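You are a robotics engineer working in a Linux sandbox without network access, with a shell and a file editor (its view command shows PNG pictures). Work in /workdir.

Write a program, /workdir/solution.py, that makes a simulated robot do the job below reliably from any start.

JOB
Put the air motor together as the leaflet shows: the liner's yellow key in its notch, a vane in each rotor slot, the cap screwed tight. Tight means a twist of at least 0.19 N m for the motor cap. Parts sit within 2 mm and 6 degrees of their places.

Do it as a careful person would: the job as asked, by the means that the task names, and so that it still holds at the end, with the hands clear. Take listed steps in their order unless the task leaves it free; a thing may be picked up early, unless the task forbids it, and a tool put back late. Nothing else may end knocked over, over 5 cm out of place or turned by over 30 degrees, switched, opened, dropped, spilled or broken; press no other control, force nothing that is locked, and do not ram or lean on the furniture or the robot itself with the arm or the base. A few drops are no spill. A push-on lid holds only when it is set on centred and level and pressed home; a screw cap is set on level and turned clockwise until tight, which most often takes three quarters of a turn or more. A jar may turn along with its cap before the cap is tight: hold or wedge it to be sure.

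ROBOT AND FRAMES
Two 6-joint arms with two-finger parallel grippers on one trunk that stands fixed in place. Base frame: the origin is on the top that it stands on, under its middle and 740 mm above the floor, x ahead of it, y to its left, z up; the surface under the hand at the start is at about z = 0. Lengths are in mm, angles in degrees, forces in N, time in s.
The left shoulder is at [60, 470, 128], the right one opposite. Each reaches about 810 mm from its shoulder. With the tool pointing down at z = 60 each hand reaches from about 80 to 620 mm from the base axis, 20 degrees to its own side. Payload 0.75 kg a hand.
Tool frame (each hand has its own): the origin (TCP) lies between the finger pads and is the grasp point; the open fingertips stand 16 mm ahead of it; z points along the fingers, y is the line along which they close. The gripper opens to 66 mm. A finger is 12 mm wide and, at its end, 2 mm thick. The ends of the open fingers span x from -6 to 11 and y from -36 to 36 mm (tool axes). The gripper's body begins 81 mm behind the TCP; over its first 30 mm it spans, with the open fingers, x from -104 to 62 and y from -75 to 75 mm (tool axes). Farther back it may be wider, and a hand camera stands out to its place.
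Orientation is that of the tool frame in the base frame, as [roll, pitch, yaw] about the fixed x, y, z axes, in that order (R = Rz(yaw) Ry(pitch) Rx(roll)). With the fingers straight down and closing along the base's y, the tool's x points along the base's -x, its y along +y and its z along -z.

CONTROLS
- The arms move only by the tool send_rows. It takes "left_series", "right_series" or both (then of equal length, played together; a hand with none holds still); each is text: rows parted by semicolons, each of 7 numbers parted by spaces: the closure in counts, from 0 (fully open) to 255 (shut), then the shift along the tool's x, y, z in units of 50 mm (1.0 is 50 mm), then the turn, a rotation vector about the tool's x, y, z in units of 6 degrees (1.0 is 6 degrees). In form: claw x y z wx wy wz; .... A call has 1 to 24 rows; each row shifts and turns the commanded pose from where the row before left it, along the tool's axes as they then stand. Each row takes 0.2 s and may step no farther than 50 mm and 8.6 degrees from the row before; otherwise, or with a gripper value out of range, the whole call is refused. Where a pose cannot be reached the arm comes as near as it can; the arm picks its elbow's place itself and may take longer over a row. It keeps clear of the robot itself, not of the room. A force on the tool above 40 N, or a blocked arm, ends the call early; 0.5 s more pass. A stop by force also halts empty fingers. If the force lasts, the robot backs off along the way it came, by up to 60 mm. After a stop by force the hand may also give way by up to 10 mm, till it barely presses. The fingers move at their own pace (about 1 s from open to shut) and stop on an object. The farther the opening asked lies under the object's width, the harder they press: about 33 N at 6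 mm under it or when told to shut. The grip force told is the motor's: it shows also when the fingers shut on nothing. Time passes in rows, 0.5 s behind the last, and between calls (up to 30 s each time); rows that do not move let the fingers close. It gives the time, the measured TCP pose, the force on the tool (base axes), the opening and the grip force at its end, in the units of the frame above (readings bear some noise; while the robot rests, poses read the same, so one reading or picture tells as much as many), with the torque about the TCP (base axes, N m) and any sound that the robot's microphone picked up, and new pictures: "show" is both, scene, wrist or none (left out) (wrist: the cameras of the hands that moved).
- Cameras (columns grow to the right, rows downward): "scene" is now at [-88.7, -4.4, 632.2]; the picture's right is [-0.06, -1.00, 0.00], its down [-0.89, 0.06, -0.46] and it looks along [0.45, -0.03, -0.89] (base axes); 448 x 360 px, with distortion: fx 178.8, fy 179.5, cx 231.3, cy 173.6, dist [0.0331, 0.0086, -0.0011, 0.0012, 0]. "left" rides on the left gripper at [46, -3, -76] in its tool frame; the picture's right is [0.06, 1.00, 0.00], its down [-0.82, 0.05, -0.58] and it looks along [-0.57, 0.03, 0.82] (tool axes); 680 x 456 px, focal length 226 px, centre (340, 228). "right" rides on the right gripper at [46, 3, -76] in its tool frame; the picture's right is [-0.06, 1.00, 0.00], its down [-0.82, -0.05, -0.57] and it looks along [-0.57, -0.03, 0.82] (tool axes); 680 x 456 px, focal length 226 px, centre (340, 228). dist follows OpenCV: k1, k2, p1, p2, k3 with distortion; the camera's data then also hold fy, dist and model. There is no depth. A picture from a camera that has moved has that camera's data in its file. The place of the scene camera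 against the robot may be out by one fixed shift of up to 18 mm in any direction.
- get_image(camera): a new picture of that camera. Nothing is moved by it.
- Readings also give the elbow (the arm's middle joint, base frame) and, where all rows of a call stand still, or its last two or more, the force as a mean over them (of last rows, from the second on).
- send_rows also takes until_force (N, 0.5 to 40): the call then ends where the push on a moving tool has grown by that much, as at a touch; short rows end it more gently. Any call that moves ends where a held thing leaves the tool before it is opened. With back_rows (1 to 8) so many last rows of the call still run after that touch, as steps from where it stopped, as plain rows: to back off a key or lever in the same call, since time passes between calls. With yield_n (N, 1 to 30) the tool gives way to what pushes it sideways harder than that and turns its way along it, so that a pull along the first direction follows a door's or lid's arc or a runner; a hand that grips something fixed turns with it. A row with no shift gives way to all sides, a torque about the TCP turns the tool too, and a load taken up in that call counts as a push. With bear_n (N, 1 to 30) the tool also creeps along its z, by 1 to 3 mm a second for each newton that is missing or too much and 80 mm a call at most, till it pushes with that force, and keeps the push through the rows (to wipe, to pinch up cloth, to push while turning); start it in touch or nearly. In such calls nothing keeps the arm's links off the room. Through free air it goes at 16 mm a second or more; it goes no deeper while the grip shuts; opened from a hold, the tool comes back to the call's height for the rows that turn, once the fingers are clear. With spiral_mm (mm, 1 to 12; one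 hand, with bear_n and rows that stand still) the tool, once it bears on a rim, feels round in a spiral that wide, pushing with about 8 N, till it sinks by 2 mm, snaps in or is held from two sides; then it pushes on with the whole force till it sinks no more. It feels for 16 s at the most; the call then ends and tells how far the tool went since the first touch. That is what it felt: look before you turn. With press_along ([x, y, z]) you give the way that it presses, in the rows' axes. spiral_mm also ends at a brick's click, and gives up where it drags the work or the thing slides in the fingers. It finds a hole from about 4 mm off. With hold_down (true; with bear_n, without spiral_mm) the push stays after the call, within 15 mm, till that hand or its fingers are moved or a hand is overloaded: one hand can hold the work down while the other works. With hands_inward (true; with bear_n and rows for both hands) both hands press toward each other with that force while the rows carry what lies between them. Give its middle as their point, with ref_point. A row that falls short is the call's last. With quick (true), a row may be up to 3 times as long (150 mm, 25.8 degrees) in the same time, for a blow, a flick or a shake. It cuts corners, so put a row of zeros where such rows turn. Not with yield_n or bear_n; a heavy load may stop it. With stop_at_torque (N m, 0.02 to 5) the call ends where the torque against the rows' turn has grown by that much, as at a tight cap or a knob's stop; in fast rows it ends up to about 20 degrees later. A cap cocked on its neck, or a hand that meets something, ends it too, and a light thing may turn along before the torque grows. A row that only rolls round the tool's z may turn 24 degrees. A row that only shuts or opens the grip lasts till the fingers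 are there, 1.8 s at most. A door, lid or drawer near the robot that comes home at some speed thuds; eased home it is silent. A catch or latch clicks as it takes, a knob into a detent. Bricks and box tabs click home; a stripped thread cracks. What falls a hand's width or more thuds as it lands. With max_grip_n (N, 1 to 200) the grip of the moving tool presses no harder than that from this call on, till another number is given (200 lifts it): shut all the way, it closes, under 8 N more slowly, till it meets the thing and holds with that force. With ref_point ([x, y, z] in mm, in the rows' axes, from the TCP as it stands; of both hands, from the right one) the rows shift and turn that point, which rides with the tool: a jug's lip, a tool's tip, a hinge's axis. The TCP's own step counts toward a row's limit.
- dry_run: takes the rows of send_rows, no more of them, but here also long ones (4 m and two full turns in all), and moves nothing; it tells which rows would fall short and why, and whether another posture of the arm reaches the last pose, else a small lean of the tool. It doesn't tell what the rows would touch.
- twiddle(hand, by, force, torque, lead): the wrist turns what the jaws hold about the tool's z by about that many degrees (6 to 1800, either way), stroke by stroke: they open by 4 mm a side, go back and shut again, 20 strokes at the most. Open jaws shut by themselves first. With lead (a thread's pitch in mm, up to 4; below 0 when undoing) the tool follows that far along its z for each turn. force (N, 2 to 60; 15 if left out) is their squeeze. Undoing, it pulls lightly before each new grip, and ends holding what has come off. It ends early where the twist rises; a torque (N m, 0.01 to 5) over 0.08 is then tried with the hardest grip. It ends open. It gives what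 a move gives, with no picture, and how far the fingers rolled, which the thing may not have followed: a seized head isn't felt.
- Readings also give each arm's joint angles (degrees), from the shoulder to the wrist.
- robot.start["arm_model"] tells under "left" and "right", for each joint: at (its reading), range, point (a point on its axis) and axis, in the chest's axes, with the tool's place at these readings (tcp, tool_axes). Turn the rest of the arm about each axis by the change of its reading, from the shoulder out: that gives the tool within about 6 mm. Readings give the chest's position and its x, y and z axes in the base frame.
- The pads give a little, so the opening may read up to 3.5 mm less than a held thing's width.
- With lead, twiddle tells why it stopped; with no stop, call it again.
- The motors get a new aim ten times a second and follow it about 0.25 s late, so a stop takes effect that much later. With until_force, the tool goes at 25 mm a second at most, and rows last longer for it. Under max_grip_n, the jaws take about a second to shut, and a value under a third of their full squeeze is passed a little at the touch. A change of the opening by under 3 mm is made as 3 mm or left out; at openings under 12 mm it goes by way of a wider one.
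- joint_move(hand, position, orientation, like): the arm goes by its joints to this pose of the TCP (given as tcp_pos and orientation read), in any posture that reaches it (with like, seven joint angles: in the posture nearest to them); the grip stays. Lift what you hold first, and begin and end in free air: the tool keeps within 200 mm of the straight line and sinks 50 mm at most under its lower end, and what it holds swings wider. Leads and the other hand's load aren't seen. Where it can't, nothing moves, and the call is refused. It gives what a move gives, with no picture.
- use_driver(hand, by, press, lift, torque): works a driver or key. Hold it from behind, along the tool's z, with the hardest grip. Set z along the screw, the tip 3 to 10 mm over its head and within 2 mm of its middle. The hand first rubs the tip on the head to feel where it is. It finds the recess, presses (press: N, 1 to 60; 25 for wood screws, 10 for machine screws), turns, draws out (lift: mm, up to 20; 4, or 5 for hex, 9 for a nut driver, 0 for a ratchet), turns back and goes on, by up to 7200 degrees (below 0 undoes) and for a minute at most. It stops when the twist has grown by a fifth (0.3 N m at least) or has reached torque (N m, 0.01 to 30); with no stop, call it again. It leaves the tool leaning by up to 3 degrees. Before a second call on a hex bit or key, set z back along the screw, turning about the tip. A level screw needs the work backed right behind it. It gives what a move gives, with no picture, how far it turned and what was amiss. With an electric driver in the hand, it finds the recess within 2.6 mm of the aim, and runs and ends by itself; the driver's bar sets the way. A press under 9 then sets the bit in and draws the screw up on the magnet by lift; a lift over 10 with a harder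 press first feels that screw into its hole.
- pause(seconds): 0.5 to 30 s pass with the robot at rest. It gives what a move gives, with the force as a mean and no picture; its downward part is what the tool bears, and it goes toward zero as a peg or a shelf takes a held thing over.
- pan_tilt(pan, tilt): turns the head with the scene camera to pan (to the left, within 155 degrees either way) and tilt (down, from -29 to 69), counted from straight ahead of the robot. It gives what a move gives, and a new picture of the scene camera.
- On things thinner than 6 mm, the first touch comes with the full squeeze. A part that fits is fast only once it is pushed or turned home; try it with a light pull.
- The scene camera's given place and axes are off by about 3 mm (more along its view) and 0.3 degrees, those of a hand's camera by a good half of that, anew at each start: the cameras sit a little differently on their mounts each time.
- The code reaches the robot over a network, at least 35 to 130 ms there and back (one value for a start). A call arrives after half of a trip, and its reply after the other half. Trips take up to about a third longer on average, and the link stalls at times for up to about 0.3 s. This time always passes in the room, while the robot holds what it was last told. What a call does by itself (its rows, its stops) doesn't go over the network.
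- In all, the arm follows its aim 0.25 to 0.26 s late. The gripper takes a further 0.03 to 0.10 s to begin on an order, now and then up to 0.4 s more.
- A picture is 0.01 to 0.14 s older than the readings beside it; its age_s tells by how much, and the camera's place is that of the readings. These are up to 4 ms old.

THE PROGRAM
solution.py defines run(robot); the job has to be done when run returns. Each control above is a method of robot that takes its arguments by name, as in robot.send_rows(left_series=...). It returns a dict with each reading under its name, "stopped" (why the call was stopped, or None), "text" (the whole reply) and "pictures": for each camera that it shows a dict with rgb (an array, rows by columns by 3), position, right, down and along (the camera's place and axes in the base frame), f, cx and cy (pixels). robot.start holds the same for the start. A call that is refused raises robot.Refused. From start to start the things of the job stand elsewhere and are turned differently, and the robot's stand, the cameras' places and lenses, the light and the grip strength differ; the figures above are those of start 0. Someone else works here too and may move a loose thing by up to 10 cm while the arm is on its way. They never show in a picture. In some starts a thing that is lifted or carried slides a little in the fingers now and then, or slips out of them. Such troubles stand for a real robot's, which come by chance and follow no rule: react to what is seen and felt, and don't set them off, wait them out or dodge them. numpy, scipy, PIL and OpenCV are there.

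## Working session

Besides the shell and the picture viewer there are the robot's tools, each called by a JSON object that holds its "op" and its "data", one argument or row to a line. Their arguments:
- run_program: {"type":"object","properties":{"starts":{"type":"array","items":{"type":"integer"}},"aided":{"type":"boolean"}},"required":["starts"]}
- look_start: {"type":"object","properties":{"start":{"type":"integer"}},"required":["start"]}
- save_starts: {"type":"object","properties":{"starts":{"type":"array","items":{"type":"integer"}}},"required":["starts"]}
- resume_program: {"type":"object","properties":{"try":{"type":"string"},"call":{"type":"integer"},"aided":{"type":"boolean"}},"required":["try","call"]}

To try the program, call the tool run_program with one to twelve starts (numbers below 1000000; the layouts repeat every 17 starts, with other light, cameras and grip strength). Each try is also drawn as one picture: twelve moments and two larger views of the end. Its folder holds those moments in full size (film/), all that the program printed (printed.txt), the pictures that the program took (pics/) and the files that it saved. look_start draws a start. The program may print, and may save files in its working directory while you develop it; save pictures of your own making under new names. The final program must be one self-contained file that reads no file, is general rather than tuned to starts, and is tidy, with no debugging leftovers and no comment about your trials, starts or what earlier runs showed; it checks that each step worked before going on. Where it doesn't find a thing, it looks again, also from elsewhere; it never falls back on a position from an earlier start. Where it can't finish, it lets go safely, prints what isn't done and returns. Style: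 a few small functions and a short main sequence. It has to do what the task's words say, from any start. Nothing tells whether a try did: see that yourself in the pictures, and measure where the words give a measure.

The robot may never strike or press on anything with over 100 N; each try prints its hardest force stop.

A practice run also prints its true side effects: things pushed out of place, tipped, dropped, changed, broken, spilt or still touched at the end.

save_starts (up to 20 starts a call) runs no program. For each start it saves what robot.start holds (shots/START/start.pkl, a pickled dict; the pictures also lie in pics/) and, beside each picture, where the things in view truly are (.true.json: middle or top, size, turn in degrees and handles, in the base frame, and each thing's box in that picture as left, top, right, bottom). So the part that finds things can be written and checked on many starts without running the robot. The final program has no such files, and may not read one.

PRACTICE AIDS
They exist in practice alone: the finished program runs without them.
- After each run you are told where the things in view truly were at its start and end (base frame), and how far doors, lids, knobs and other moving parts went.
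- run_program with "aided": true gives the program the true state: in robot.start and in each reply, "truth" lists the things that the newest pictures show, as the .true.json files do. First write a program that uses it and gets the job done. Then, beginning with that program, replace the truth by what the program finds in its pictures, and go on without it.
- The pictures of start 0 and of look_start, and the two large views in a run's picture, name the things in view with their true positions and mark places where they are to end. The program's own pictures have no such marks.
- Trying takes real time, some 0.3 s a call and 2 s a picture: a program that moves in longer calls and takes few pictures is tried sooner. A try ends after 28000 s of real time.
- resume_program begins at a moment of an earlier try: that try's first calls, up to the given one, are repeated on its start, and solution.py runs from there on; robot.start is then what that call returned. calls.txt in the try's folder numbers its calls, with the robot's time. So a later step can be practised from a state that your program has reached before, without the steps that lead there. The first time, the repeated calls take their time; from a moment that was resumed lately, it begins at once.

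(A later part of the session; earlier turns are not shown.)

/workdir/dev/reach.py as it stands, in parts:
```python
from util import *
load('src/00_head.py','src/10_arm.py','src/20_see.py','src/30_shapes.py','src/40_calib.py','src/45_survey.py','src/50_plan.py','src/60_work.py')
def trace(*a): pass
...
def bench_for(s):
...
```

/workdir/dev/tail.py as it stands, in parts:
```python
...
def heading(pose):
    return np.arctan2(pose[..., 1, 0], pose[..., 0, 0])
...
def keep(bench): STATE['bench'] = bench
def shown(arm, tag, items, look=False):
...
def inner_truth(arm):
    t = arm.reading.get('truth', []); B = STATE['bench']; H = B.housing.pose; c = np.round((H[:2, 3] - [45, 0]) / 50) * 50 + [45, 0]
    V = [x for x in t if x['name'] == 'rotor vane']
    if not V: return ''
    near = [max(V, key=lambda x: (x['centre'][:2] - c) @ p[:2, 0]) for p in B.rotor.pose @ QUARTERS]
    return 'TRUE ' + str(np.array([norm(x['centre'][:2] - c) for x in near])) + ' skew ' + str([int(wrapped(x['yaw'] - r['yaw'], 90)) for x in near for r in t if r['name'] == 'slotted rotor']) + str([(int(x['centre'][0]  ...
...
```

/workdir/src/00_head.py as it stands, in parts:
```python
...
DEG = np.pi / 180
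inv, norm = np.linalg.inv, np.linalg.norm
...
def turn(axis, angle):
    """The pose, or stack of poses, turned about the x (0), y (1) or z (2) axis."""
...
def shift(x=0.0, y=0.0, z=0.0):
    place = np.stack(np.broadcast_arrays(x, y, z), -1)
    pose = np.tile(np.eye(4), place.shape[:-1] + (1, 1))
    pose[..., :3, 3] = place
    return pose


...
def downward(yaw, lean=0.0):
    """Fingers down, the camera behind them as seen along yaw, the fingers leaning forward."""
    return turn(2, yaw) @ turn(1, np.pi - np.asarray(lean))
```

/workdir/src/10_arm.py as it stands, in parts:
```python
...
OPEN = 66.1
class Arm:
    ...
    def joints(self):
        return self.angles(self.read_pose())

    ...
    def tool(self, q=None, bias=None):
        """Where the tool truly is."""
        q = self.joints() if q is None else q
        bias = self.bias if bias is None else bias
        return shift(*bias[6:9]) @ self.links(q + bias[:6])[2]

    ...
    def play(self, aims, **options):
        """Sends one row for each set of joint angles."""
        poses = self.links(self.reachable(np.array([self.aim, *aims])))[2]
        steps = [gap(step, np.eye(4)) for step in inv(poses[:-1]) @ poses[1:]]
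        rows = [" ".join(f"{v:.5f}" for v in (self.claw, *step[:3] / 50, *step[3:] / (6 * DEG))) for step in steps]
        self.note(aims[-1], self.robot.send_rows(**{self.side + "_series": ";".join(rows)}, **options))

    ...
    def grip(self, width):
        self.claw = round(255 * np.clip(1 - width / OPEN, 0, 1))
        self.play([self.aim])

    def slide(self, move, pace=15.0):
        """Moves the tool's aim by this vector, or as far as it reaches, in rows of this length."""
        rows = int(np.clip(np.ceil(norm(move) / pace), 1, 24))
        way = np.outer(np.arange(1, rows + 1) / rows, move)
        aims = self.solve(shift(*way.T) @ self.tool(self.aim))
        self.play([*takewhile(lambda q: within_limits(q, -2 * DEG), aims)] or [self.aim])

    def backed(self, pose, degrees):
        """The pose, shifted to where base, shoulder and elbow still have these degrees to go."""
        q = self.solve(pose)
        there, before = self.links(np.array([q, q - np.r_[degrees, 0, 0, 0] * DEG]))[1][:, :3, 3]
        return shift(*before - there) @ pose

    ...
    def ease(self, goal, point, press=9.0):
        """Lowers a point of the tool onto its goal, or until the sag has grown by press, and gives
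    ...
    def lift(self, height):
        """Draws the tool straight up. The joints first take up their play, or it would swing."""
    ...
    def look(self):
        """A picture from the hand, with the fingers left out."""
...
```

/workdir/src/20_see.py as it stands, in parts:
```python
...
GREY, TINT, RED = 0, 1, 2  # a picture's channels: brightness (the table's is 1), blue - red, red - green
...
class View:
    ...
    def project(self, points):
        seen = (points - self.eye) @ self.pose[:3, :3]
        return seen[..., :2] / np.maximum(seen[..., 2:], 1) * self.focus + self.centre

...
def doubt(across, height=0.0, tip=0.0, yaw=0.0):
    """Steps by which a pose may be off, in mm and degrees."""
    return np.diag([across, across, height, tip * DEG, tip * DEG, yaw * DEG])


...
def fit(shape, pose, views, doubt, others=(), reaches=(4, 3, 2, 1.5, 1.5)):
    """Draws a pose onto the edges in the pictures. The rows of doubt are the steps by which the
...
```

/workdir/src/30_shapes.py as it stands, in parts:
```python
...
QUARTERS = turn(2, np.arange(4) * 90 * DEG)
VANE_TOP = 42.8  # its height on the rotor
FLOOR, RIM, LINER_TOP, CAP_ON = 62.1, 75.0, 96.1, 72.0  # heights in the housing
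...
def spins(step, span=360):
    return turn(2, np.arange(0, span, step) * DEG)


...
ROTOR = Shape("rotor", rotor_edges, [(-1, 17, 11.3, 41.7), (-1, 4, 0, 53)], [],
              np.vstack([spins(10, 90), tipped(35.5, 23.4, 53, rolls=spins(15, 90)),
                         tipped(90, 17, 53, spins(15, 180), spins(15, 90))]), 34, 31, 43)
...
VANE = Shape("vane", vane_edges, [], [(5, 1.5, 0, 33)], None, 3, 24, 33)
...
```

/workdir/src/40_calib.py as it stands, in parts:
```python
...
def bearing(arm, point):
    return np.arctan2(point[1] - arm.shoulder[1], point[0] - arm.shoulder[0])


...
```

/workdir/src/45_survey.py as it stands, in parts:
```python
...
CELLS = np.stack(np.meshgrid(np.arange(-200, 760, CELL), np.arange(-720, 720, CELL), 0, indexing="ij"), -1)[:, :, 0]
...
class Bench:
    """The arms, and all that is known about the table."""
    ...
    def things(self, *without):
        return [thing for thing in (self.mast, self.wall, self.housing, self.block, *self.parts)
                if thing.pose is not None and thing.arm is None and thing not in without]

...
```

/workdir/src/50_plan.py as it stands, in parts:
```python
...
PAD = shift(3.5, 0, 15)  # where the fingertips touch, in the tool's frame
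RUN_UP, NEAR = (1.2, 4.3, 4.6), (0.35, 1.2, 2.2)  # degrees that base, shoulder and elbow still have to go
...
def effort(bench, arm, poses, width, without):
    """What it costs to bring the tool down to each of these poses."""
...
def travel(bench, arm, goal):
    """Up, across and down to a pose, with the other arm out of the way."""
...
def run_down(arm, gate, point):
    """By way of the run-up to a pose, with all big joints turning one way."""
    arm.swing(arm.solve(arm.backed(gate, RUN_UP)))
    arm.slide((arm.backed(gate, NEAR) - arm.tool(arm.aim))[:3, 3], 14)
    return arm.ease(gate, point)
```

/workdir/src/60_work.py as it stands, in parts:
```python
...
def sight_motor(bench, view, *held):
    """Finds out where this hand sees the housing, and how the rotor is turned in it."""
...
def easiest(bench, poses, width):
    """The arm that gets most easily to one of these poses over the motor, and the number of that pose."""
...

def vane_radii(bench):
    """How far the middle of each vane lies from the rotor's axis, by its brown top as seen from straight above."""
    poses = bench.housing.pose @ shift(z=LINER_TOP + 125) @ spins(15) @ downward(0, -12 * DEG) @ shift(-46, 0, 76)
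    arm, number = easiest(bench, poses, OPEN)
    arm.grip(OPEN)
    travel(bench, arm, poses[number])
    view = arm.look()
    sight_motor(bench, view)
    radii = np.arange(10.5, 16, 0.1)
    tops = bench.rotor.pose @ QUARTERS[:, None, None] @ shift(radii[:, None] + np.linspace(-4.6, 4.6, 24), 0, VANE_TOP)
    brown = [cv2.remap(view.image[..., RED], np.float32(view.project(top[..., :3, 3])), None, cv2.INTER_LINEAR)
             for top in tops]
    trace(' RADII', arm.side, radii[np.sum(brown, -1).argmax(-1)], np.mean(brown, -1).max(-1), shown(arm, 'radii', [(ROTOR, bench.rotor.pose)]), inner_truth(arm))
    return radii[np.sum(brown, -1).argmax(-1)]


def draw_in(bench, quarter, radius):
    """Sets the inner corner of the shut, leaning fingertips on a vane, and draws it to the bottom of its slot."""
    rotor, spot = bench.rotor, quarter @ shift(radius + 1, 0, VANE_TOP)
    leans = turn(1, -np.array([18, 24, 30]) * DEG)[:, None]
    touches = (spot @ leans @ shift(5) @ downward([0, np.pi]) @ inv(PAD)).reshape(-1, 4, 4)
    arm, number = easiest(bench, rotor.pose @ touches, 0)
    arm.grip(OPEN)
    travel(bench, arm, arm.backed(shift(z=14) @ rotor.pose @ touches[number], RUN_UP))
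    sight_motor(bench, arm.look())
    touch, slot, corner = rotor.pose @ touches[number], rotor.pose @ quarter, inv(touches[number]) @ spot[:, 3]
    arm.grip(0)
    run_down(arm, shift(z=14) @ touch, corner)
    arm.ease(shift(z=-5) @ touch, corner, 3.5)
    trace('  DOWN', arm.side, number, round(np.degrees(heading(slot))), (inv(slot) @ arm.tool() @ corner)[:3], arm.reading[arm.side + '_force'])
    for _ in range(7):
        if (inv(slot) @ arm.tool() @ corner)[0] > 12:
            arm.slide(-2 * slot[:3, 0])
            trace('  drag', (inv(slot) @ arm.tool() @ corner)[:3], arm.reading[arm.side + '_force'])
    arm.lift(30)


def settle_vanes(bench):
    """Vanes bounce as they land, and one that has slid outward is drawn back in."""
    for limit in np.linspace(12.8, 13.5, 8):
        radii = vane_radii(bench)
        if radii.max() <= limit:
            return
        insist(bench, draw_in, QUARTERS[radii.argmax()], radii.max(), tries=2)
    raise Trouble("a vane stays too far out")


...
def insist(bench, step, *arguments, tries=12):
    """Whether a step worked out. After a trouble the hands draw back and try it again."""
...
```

```bash
cd /workdir; grep -v -E "ease|housing|rotor |slack|lift" runs/058_*/trace.txt | cut -c1-190
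```

```text
8  RADII left [12.6 11.9 13.3 15. ] [0.33 0.34 0.37 0.34] T[295, 0, 79] y-24 t0 TRUE [12.53 12.08 13.   15.23] skew [0, 2, 0, -3][(0, 0, 79, -24), (-1, 0, 79, -90)]
27 TRY -8 4.8 3 right 0
28    down [19.65  0.79 41.79] [7.2, 11.7, 16.0] vane 15.2 tilt 1 z 78.0 liner [-1.  0.] 79.0 0
30    drag [19.56  0.75 41.79] [6.7, 6.8, 12.8] vane 15.2 tilt 1 z 78.0 liner [-1.  0.] 79.0 0
32    drag [19.46  0.71 41.79] [8.3, 9.9, 15.0] vane 15.2 tilt 1 z 78.0 liner [-1.  0.] 79.0 0
34    drag [19.1   0.77 41.79] [9.1, 10.9, 14.6] vane 14.3 tilt 1 z 78.0 liner [-1.  0.] 79.0 0
36    drag [18.61  0.89 41.69] [9.6, 9.5, 15.7] vane 14.3 tilt 1 z 78.0 liner [-1.  0.] 79.0 0
38    drag [18.13  0.8  41.81] [10.1, 10.6, 15.4] vane 14.3 tilt 2 z 78.0 liner [-1.  0.] 79.0 0
40    drag [15.49  0.74 42.01] [10.9, 11.7, 15.2] vane 13.0 tilt 5 z 79.0 liner [-1.  0.] 79.0 0
42    drag [15.41  0.72 42.03] [10.5, 11.3, 15.2] vane 12.1 tilt 5 z 79.0 liner [-1.  0.] 79.0 0
44    drag [15.24  0.62 42.12] [4.5, 0.8, 11.2] vane 12.1 tilt 5 z 79.0 liner [-1.  0.] 79.0 0
56    up [ 8.42  1.68 75.97] [-2.7, -5.0, -5.8] vane 13.4 tilt 0 z 79.0 liner [-2.  0.] 79.0 0
61  RADII right [12.2 12.5 13.3 12.6] [0.35 0.35 0.35 0.34] T[295, 0, 79] y-28 t0 TRUE [12.53 12.08 13.42 13.42] skew [2, 4, 2, 1][(0, 0, 79, -28), (-2, 0, 79, -89)]
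79 TRY -8 4.8 3 right 1
80    down [16.76 -0.31 42.42] [4.5, 7.6, 15.4] vane 12.5 tilt 1 z 78.0 liner [-2.  0.] 79.0 0
82    drag [16.76 -0.31 42.42] [-0.2, -0.3, 11.5] vane 12.5 tilt 1 z 78.0 liner [-2.  0.] 79.0 0
84    drag [16.29 -0.55 42.52] [-6.9, -11.2, 4.4] vane 12.5 tilt 1 z 78.0 liner [-2.  0.] 79.0 0
86    drag [15.34 -0.38 42.62] [-6.8, -12.4, 5.2] vane 11.2 tilt 2 z 79.0 liner [-2.  0.] 79.0 0
88    drag [14.7  -0.39 42.71] [-7.6, -13.5, 6.0] vane 11.2 tilt 3 z 79.0 liner [-2.  0.] 79.0 0
100    up [12.81 -0.57 74.84] [-0.9, -0.8, -5.3] vane 11.2 tilt 0 z 79.0 liner [-2.  0.] 79.0 0
106  RADII left [12.3 12.  12.1 13.2] [0.38 0.39 0.41 0.38] T[295, 0, 79] y-28 t0 TRUE [12.53 12.53 11.18 13.42] skew [2, 3, 2, 1][(0, 0, 79, -28), (-2, 0, 79, -90)]
126 TRY -8 4.8 3 right 0
127    down [17.23  1.17 41.91] [5.3, 5.4, 12.8] vane 13.0 tilt 3 z 78.0 liner [-2.  0.] 79.0 0
129    drag [17.18  1.29 41.92] [-0.9, -4.1, 8.8] vane 13.0 tilt 3 z 78.0 liner [-2.  0.] 79.0 0
131    drag [16.96  1.29 41.92] [1.4, -0.6, 10.1] vane 13.0 tilt 3 z 78.0 liner [-2.  0.] 79.0 0
133    drag [16.5   1.26 41.81] [-1.6, -5.9, 7.6] vane 13.0 tilt 3 z 78.0 liner [-2.  0.] 79.0 0
135    drag [15.96  1.21 41.81] [5.3, 3.4, 11.6] vane 12.1 tilt 3 z 78.0 liner [-2.  0.] 79.0 0
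137    drag [15.23  1.29 42.02] [3.1, -2.4, 11.3] vane 12.1 tilt 3 z 78.0 liner [-2.  0.] 79.0 0
146    up [10.29  3.62 75.89] [-3.1, -6.6, -6.1] vane 12.1 tilt 0 z 79.0 liner [-2.  0.] 79.0 0
151  RADII right [12.2 12.5 12.  11.7] [0.35 0.37 0.35 0.34] T[295, 0, 79] y-26 t0 TRUE [12.53 12.53 11.18 12.08] skew [0, 1, 0, -1][(0, 0, 79, -26), (-2, 0, 79, -90)]
171 TRY -8 4.8 3 left 1
172    down [16.36  0.38 41.7 ] [2.6, -9.7, 14.9] vane 11.2 tilt 1 z 78.0 liner [-2.  0.] 79.0 0
174    drag [16.36  0.38 41.7 ] [1.3, -5.0, 13.5] vane 11.2 tilt 1 z 78.0 liner [-2.  0.] 79.0 0
176    drag [16.27  0.33 41.7 ] [-3.8, 3.6, 9.2] vane 11.2 tilt 1 z 78.0 liner [-2.  0.] 79.0 0
178    drag [15.46  0.18 41.9 ] [-7.0, 11.9, 5.7] vane 11.2 tilt 1 z 78.0 liner [-2.  0.] 79.0 0
180    drag [15.33  0.74 42.  ] [-8.2, 13.3, 6.1] vane 10.8 tilt 2 z 78.0 liner [-2.  0.] 79.0 0
182    drag [14.21  1.   42.1 ] [-9.3, 12.7, 5.4] vane 9.8 tilt 3 z 79.0 liner [-2.  0.] 79.0 0
194    up [10.29 -0.64 75.98] [-0.8, 3.0, -6.4] vane 11.2 tilt 0 z 79.0 liner [-1. -1.] 79.0 0
199  RADII left [12.3 11.3 12.1 12.4] [0.34 0.35 0.37 0.33] T[295, 0, 79] y-25 t0 TRUE [12.53 11.18 11.18 12.08] skew [0, 0, -2, -2][(0, 0, 79, -25), (-1, -1, 79, -90)]
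199 end 150 robot 148
```

```bash
cd /workdir; for r in 057 058; do grep -B2 RADII runs/${r}_*/trace.txt | cut -c1-120 | grep -v '^--'; done; python3 dev/show.py 058 223 8 61 106 151 199
```

```text
8   housing 0.93 [-0.29  0.15 -0.24  0.    0.   -0.07]
8   rotor 0.75 [ 0.07 -0.17  0.1   0.01  0.   -2.08]
8  RADII left [12.3 11.8 13.4 14.9] [0.32 0.33 0.38 0.34] T[295, 0, 79] y-24 t0 TRUE [12.53 12.08 13.   15.23] skew [0, 
55   housing 0.93 [ 0.02  0.05 -0.08  0.    0.   -0.11]
55   rotor 0.69 [-0.1  -0.15  0.02  0.    0.   -0.51]
55  RADII left [12.4 11.9 13.3 14.1] [0.38 0.39 0.42 0.38] T[295, 0, 79] y-25 t0 TRUE [12.08 12.08 13.   14.32] skew [0,
99   housing 0.89 [-0.02  0.31 -0.09  0.    0.   -0.11]
99   rotor 0.7 [ 0.27 -0.26  0.04  0.    0.01  1.23]
99  RADII left [12.3 11.8 13.3 13.2] [0.35 0.36 0.39 0.35] T[295, 0, 79] y-24 t0 TRUE [12.08 12.08 13.   13.42] skew [-1
144   housing 0.97 [-0.29 -0.24 -0.16  0.   -0.    0.03]
144   rotor 0.69 [ 0.07 -0.68  0.05 -0.    0.   -0.5 ]
144  RADII left [12.2 12.  12.9 13.4] [0.35 0.36 0.4  0.36] T[295, 0, 79] y-24 t0 TRUE [12.08 12.08 12.08 13.42] skew [-
196   housing 0.86 [ 0.27 -0.17 -0.19  0.    0.   -0.02]
196   rotor 0.69 [-0.47 -0.01  0.12  0.    0.01 -0.04]
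196  RADII right [12.2 12.4 12.7 11.8] [0.38 0.4  0.38 0.36] T[295, 0, 79] y-24 t0 TRUE [12.08 12.08 12.08 12.08] skew [
8   housing 0.91 [-0.25  0.2  -0.18  0.    0.   -0.1 ]
8   rotor 0.75 [ 0.05 -0.17  0.11  0.01  0.   -2.03]
8  RADII left [12.6 11.9 13.3 15. ] [0.33 0.34 0.37 0.34] T[295, 0, 79] y-24 t0 TRUE [12.53 12.08 13.   15.23] skew [0, 
61   housing 0.86 [ 0.1  -0.16 -0.23  0.   -0.   -0.01]
61   rotor 0.69 [-0.44 -0.39  0.12 -0.01  0.   -3.06]
61  RADII right [12.2 12.5 13.3 12.6] [0.35 0.35 0.35 0.34] T[295, 0, 79] y-28 t0 TRUE [12.53 12.08 13.42 13.42] skew [2
106   housing 0.83 [ 0.35  0.57 -0.16  0.    0.    0.04]
106   rotor 0.71 [ 0.17 -0.16  0.04  0.    0.    0.1 ]
106  RADII left [12.3 12.  12.1 13.2] [0.38 0.39 0.41 0.38] T[295, 0, 79] y-28 t0 TRUE [12.53 12.53 11.18 13.42] skew [2
151   housing 0.82 [ 0.39  0.41 -0.25  0.    0.    0.04]
151   rotor 0.69 [-0.52 -0.04  0.1   0.    0.    2.04]
151  RADII right [12.2 12.5 12.  11.7] [0.35 0.37 0.35 0.34] T[295, 0, 79] y-26 t0 TRUE [12.53 12.53 11.18 12.08] skew [
199   housing 0.93 [-0.35  0.09 -0.51  0.    0.   -0.01]
199   rotor 0.69 [ 0.1  -0.36  0.01  0.01  0.    0.76]
199  RADII left [12.3 11.3 12.1 12.4] [0.34 0.35 0.37 0.33] T[295, 0, 79] y-25 t0 TRUE [12.53 11.18 11.18 12.08] skew [0Traceback (most recent call last):
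  File "/workdir/dev/show.py", line 24, in <module>
    H,V=views(sys.argv[1],sys.argv[2]);ns=[int(a) for a in sys.argv[3:]];ims=[]
        ~~~~~^^^^^^^^^^^^^^^^^^^^^^^^^
  File "/workdir/dev/show.py", line 8, in views
    A=arms[side]=Arm(Fake(start),side);A.bias=cal[k][0];A.mount=cal[k][1]
                 ~~~^^^^^^^^^^^^^^^^^^
  File "src/10_arm.py", line 17, in __init__
    self.white = np.median(robot.start["pictures"][side]["rgb"][:150], (0, 1))
                           ~~~~~~~~~~~~~~~~~~~~~~~^^^^^^
KeyError: 'right'
```

View /workdir/view/a.png

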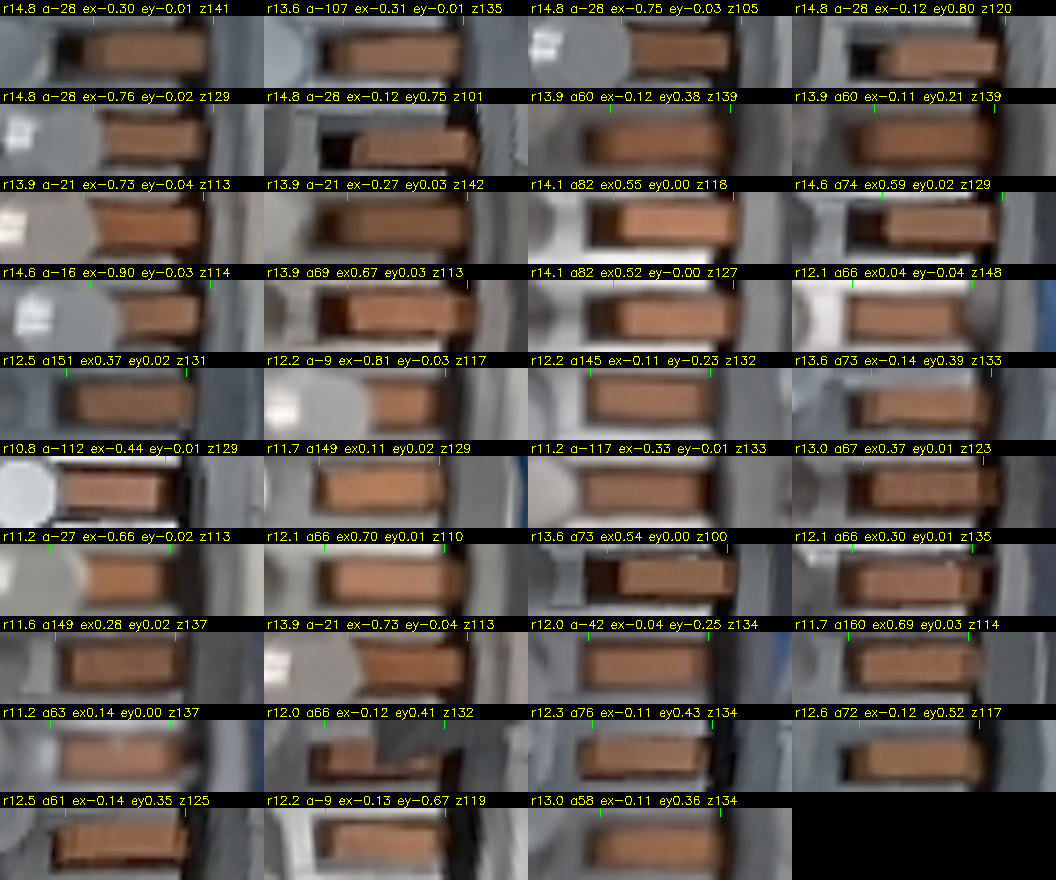

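```bash
cd /workdir; python3 - <<'P'
s=open('src/60_work.py').read()
a=s.index('def vane_radii(');b=s.index('def settle_vanes(')
s=s[:a]+'''def vane_radii(bench):
    """How far the middle of each vane lies from the rotor's axis, by its brown top as seen from straight above."""
    poses = bench.housing.pose @ shift(z=LINER_TOP + 125) @ spins(15) @ downward(0, -12 * DEG) @ shift(-46, 0, 76)
    arm, number = easiest(bench, poses, OPEN)
    arm.grip(OPEN)
    travel(bench, arm, poses[number])
    view = arm.look()
    sight_motor(bench, view)
    seen = fit(ROTOR, bench.rotor.pose, [view], doubt(0.7, 0.3, 0.1, 5), bench.things(bench.rotor))
    radii = np.arange(10.5, 16, 0.1)
    tops = seen.pose @ QUARTERS[:, None, None] @ shift(radii[:, None] + np.linspace(-4.6, 4.6, 24), 0, VANE_TOP)
    brown = [cv2.remap(view.image[..., RED], np.float32(view.project(top[..., :3, 3])), None, cv2.INTER_LINEAR)
             for top in tops]
    trace(' RADII', arm.side, radii[np.sum(brown, -1).argmax(-1)], round(seen.share, 2), round(np.mean(brown, -1).max(-1).min(), 2), shown(arm, 'radii', [(ROTOR, seen.pose)]), inner_truth(arm))
    return radii[np.sum(brown, -1).argmax(-1)]


def draw_in(bench, quarter, radius):
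    """Sets the shut fingertips on a vane and draws it into its slot. They lean so as to press on its outer end,
    or it would tip instead of sliding."""
    rotor, spot = bench.rotor, quarter @ shift(radius + 4.8, 0, VANE_TOP)
    leans = turn(1, np.array([8, 14, 20]) * DEG)[:, None]
    touches = (spot @ leans @ shift(-5) @ downward([0, np.pi]) @ inv(PAD)).reshape(-1, 4, 4)
    arm, number = easiest(bench, rotor.pose @ touches, 0)
    arm.grip(OPEN)
    travel(bench, arm, arm.backed(shift(z=14) @ rotor.pose @ touches[number], RUN_UP))
    sight_motor(bench, arm.look())
    touch, slot, corner = rotor.pose @ touches[number], rotor.pose @ quarter, inv(touches[number]) @ spot[:, 3]
    arm.grip(0)
    run_down(arm, shift(z=14) @ touch, corner)
    lag = arm.aim - arm.joints()
    arm.ease(shift(z=-3) @ touch, corner, 3)
    trace('  DOWN', arm.side, number, round(np.degrees(heading(slot))), (inv(slot) @ arm.tool() @ corner)[:3], arm.reading[arm.side + '_force'])
    for _ in range(9):
        if (inv(slot) @ arm.tool() @ corner)[0] > 15.3:
            arm.slide(-1.5 * slot[:3, 0])
            trace('  drag', (inv(slot) @ arm.tool() @ corner)[:3], arm.reading[arm.side + '_force'])
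    arm.play([arm.joints() + lag])
    trace('  END', (inv(slot) @ arm.tool() @ corner)[:3], arm.reading[arm.side + '_force'])
    arm.lift(30)
    trace('  UP', (inv(slot) @ arm.tool() @ corner)[:3])


'''+s[b:]
open('src/60_work.py','w').write(s)
P
cat > dev/reach2.py <<'P'
from reach import *
B=bench_for(3);B.fitted=[]
for t in B.parts+[B.block]: t.pose=None
B.heights*=CELLS[...,0]<130
for x in (195,245,295,345):
  for y in (-100,-50,0,50,100):
    B.housing.pose=H=shift(x,y);out=[]
    for k in range(4):
        worst=None
        for sl in (30,45,60):
            rot=shift(x,y,FLOOR-9.8)@turn(2,bearing(B.arms[0],H[:,3])+sl*DEG)
            t=(rot@QUARTERS[k]@shift(19,0,VANE_TOP)@turn(1,np.array([8,14,20])*DEG)[:,None]@shift(-5)@downward([0,np.pi])@inv(PAD)).reshape(-1,4,4)
            c=[effort(B,A,t,0,[]).min() for A in B.arms]
            if worst is None or min(c)>min(worst): worst=c
        out.append(worst)
    print(x,y,*[np.round(o,1) for o in out])
P
python3 dev/reach2.py; cat > dev/vanes.py <<'P'


# ---- only as far as the vanes, which are put in too far out (development only)
_seats = seats
def seats(bench, thing):
    if thing.shape is VANE:
        return bench.rotor.pose @ QUARTERS[bench.vanes.index(thing)] @ shift((14.3, 13.4, 12.2, 12.9)[bench.vanes.index(thing)], 0, 9.8) @ spins(180)
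    return _seats(bench, thing)
def _run(robot):
    bench = Bench(robot); keep(bench)
    insist(bench, calibrate)
    for part in bench.parts[:6]:
        if not insist(bench, install, part): return
    print(insist(bench, settle_vanes, tries=1))
P
dev/build.sh vanes
```

```text
195 -100 [inf 0.3] [2.6 0.1] [2.6 0.3] [inf 0.1]
195 -50 [inf 0.3] [0.4 0.1] [0.4 0.3] [inf 0.1]
195 0 [0.5 0.3] [0.2 0.9] [0.2 0.3] [0.3 0.1]
195 50 [0.2 1.9] [0.2 inf] [0.2 1.5] [0.5 0.1]
195 100 [0.2 inf] [0.2 inf] [0.2 inf] [0.2 0.7]
245 -100 [inf 0.3] [inf 0.1] [inf 0.3] [inf 0.1]
245 -50 [inf 0.3] [0.7 0.1] [0.7 0.3] [inf 0.1]
245 0 [0.9 0.4] [0.2 3.2] [0.2 0.3] [0.9 0.1]
245 50 [0.2 inf] [0.2 inf] [0.2 1.8] [0.2 0.2]
245 100 [0.2 inf] [0.2 inf] [0.2 inf] [0.2 0.7]
295 -100 [inf 0.3] [2.2 0.1] [4.4 0.3] [inf 0.1]
295 -50 [inf 0.3] [1.4 0.7] [0.8 0.3] [inf 0.1]
295 0 [2.9 2.2] [0.2 inf] [0.2 0.3] [inf 0.1]
295 50 [0.4 inf] [0.2 inf] [0.2 2. ] [0.4 0.4]
295 100 [0.2 inf] [0.2 inf] [0.2 inf] [0.2 1.2]
345 -100 [inf 0.3] [inf 0.2] [inf 0.3] [inf 0.1]
345 -50 [inf 1.2] [3.7 inf] [0.8 0.3] [inf 0.1]
345 0 [inf inf] [0.7 inf] [0.7 0.6] [inf 0.3]
345 50 [2.5 inf] [0.2 inf] [0.2 3. ] [2.5 0.9]
345 100 [0.2 inf] [0.2 inf] [0.2 inf] [0.2 3.5]
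1597 lines
```

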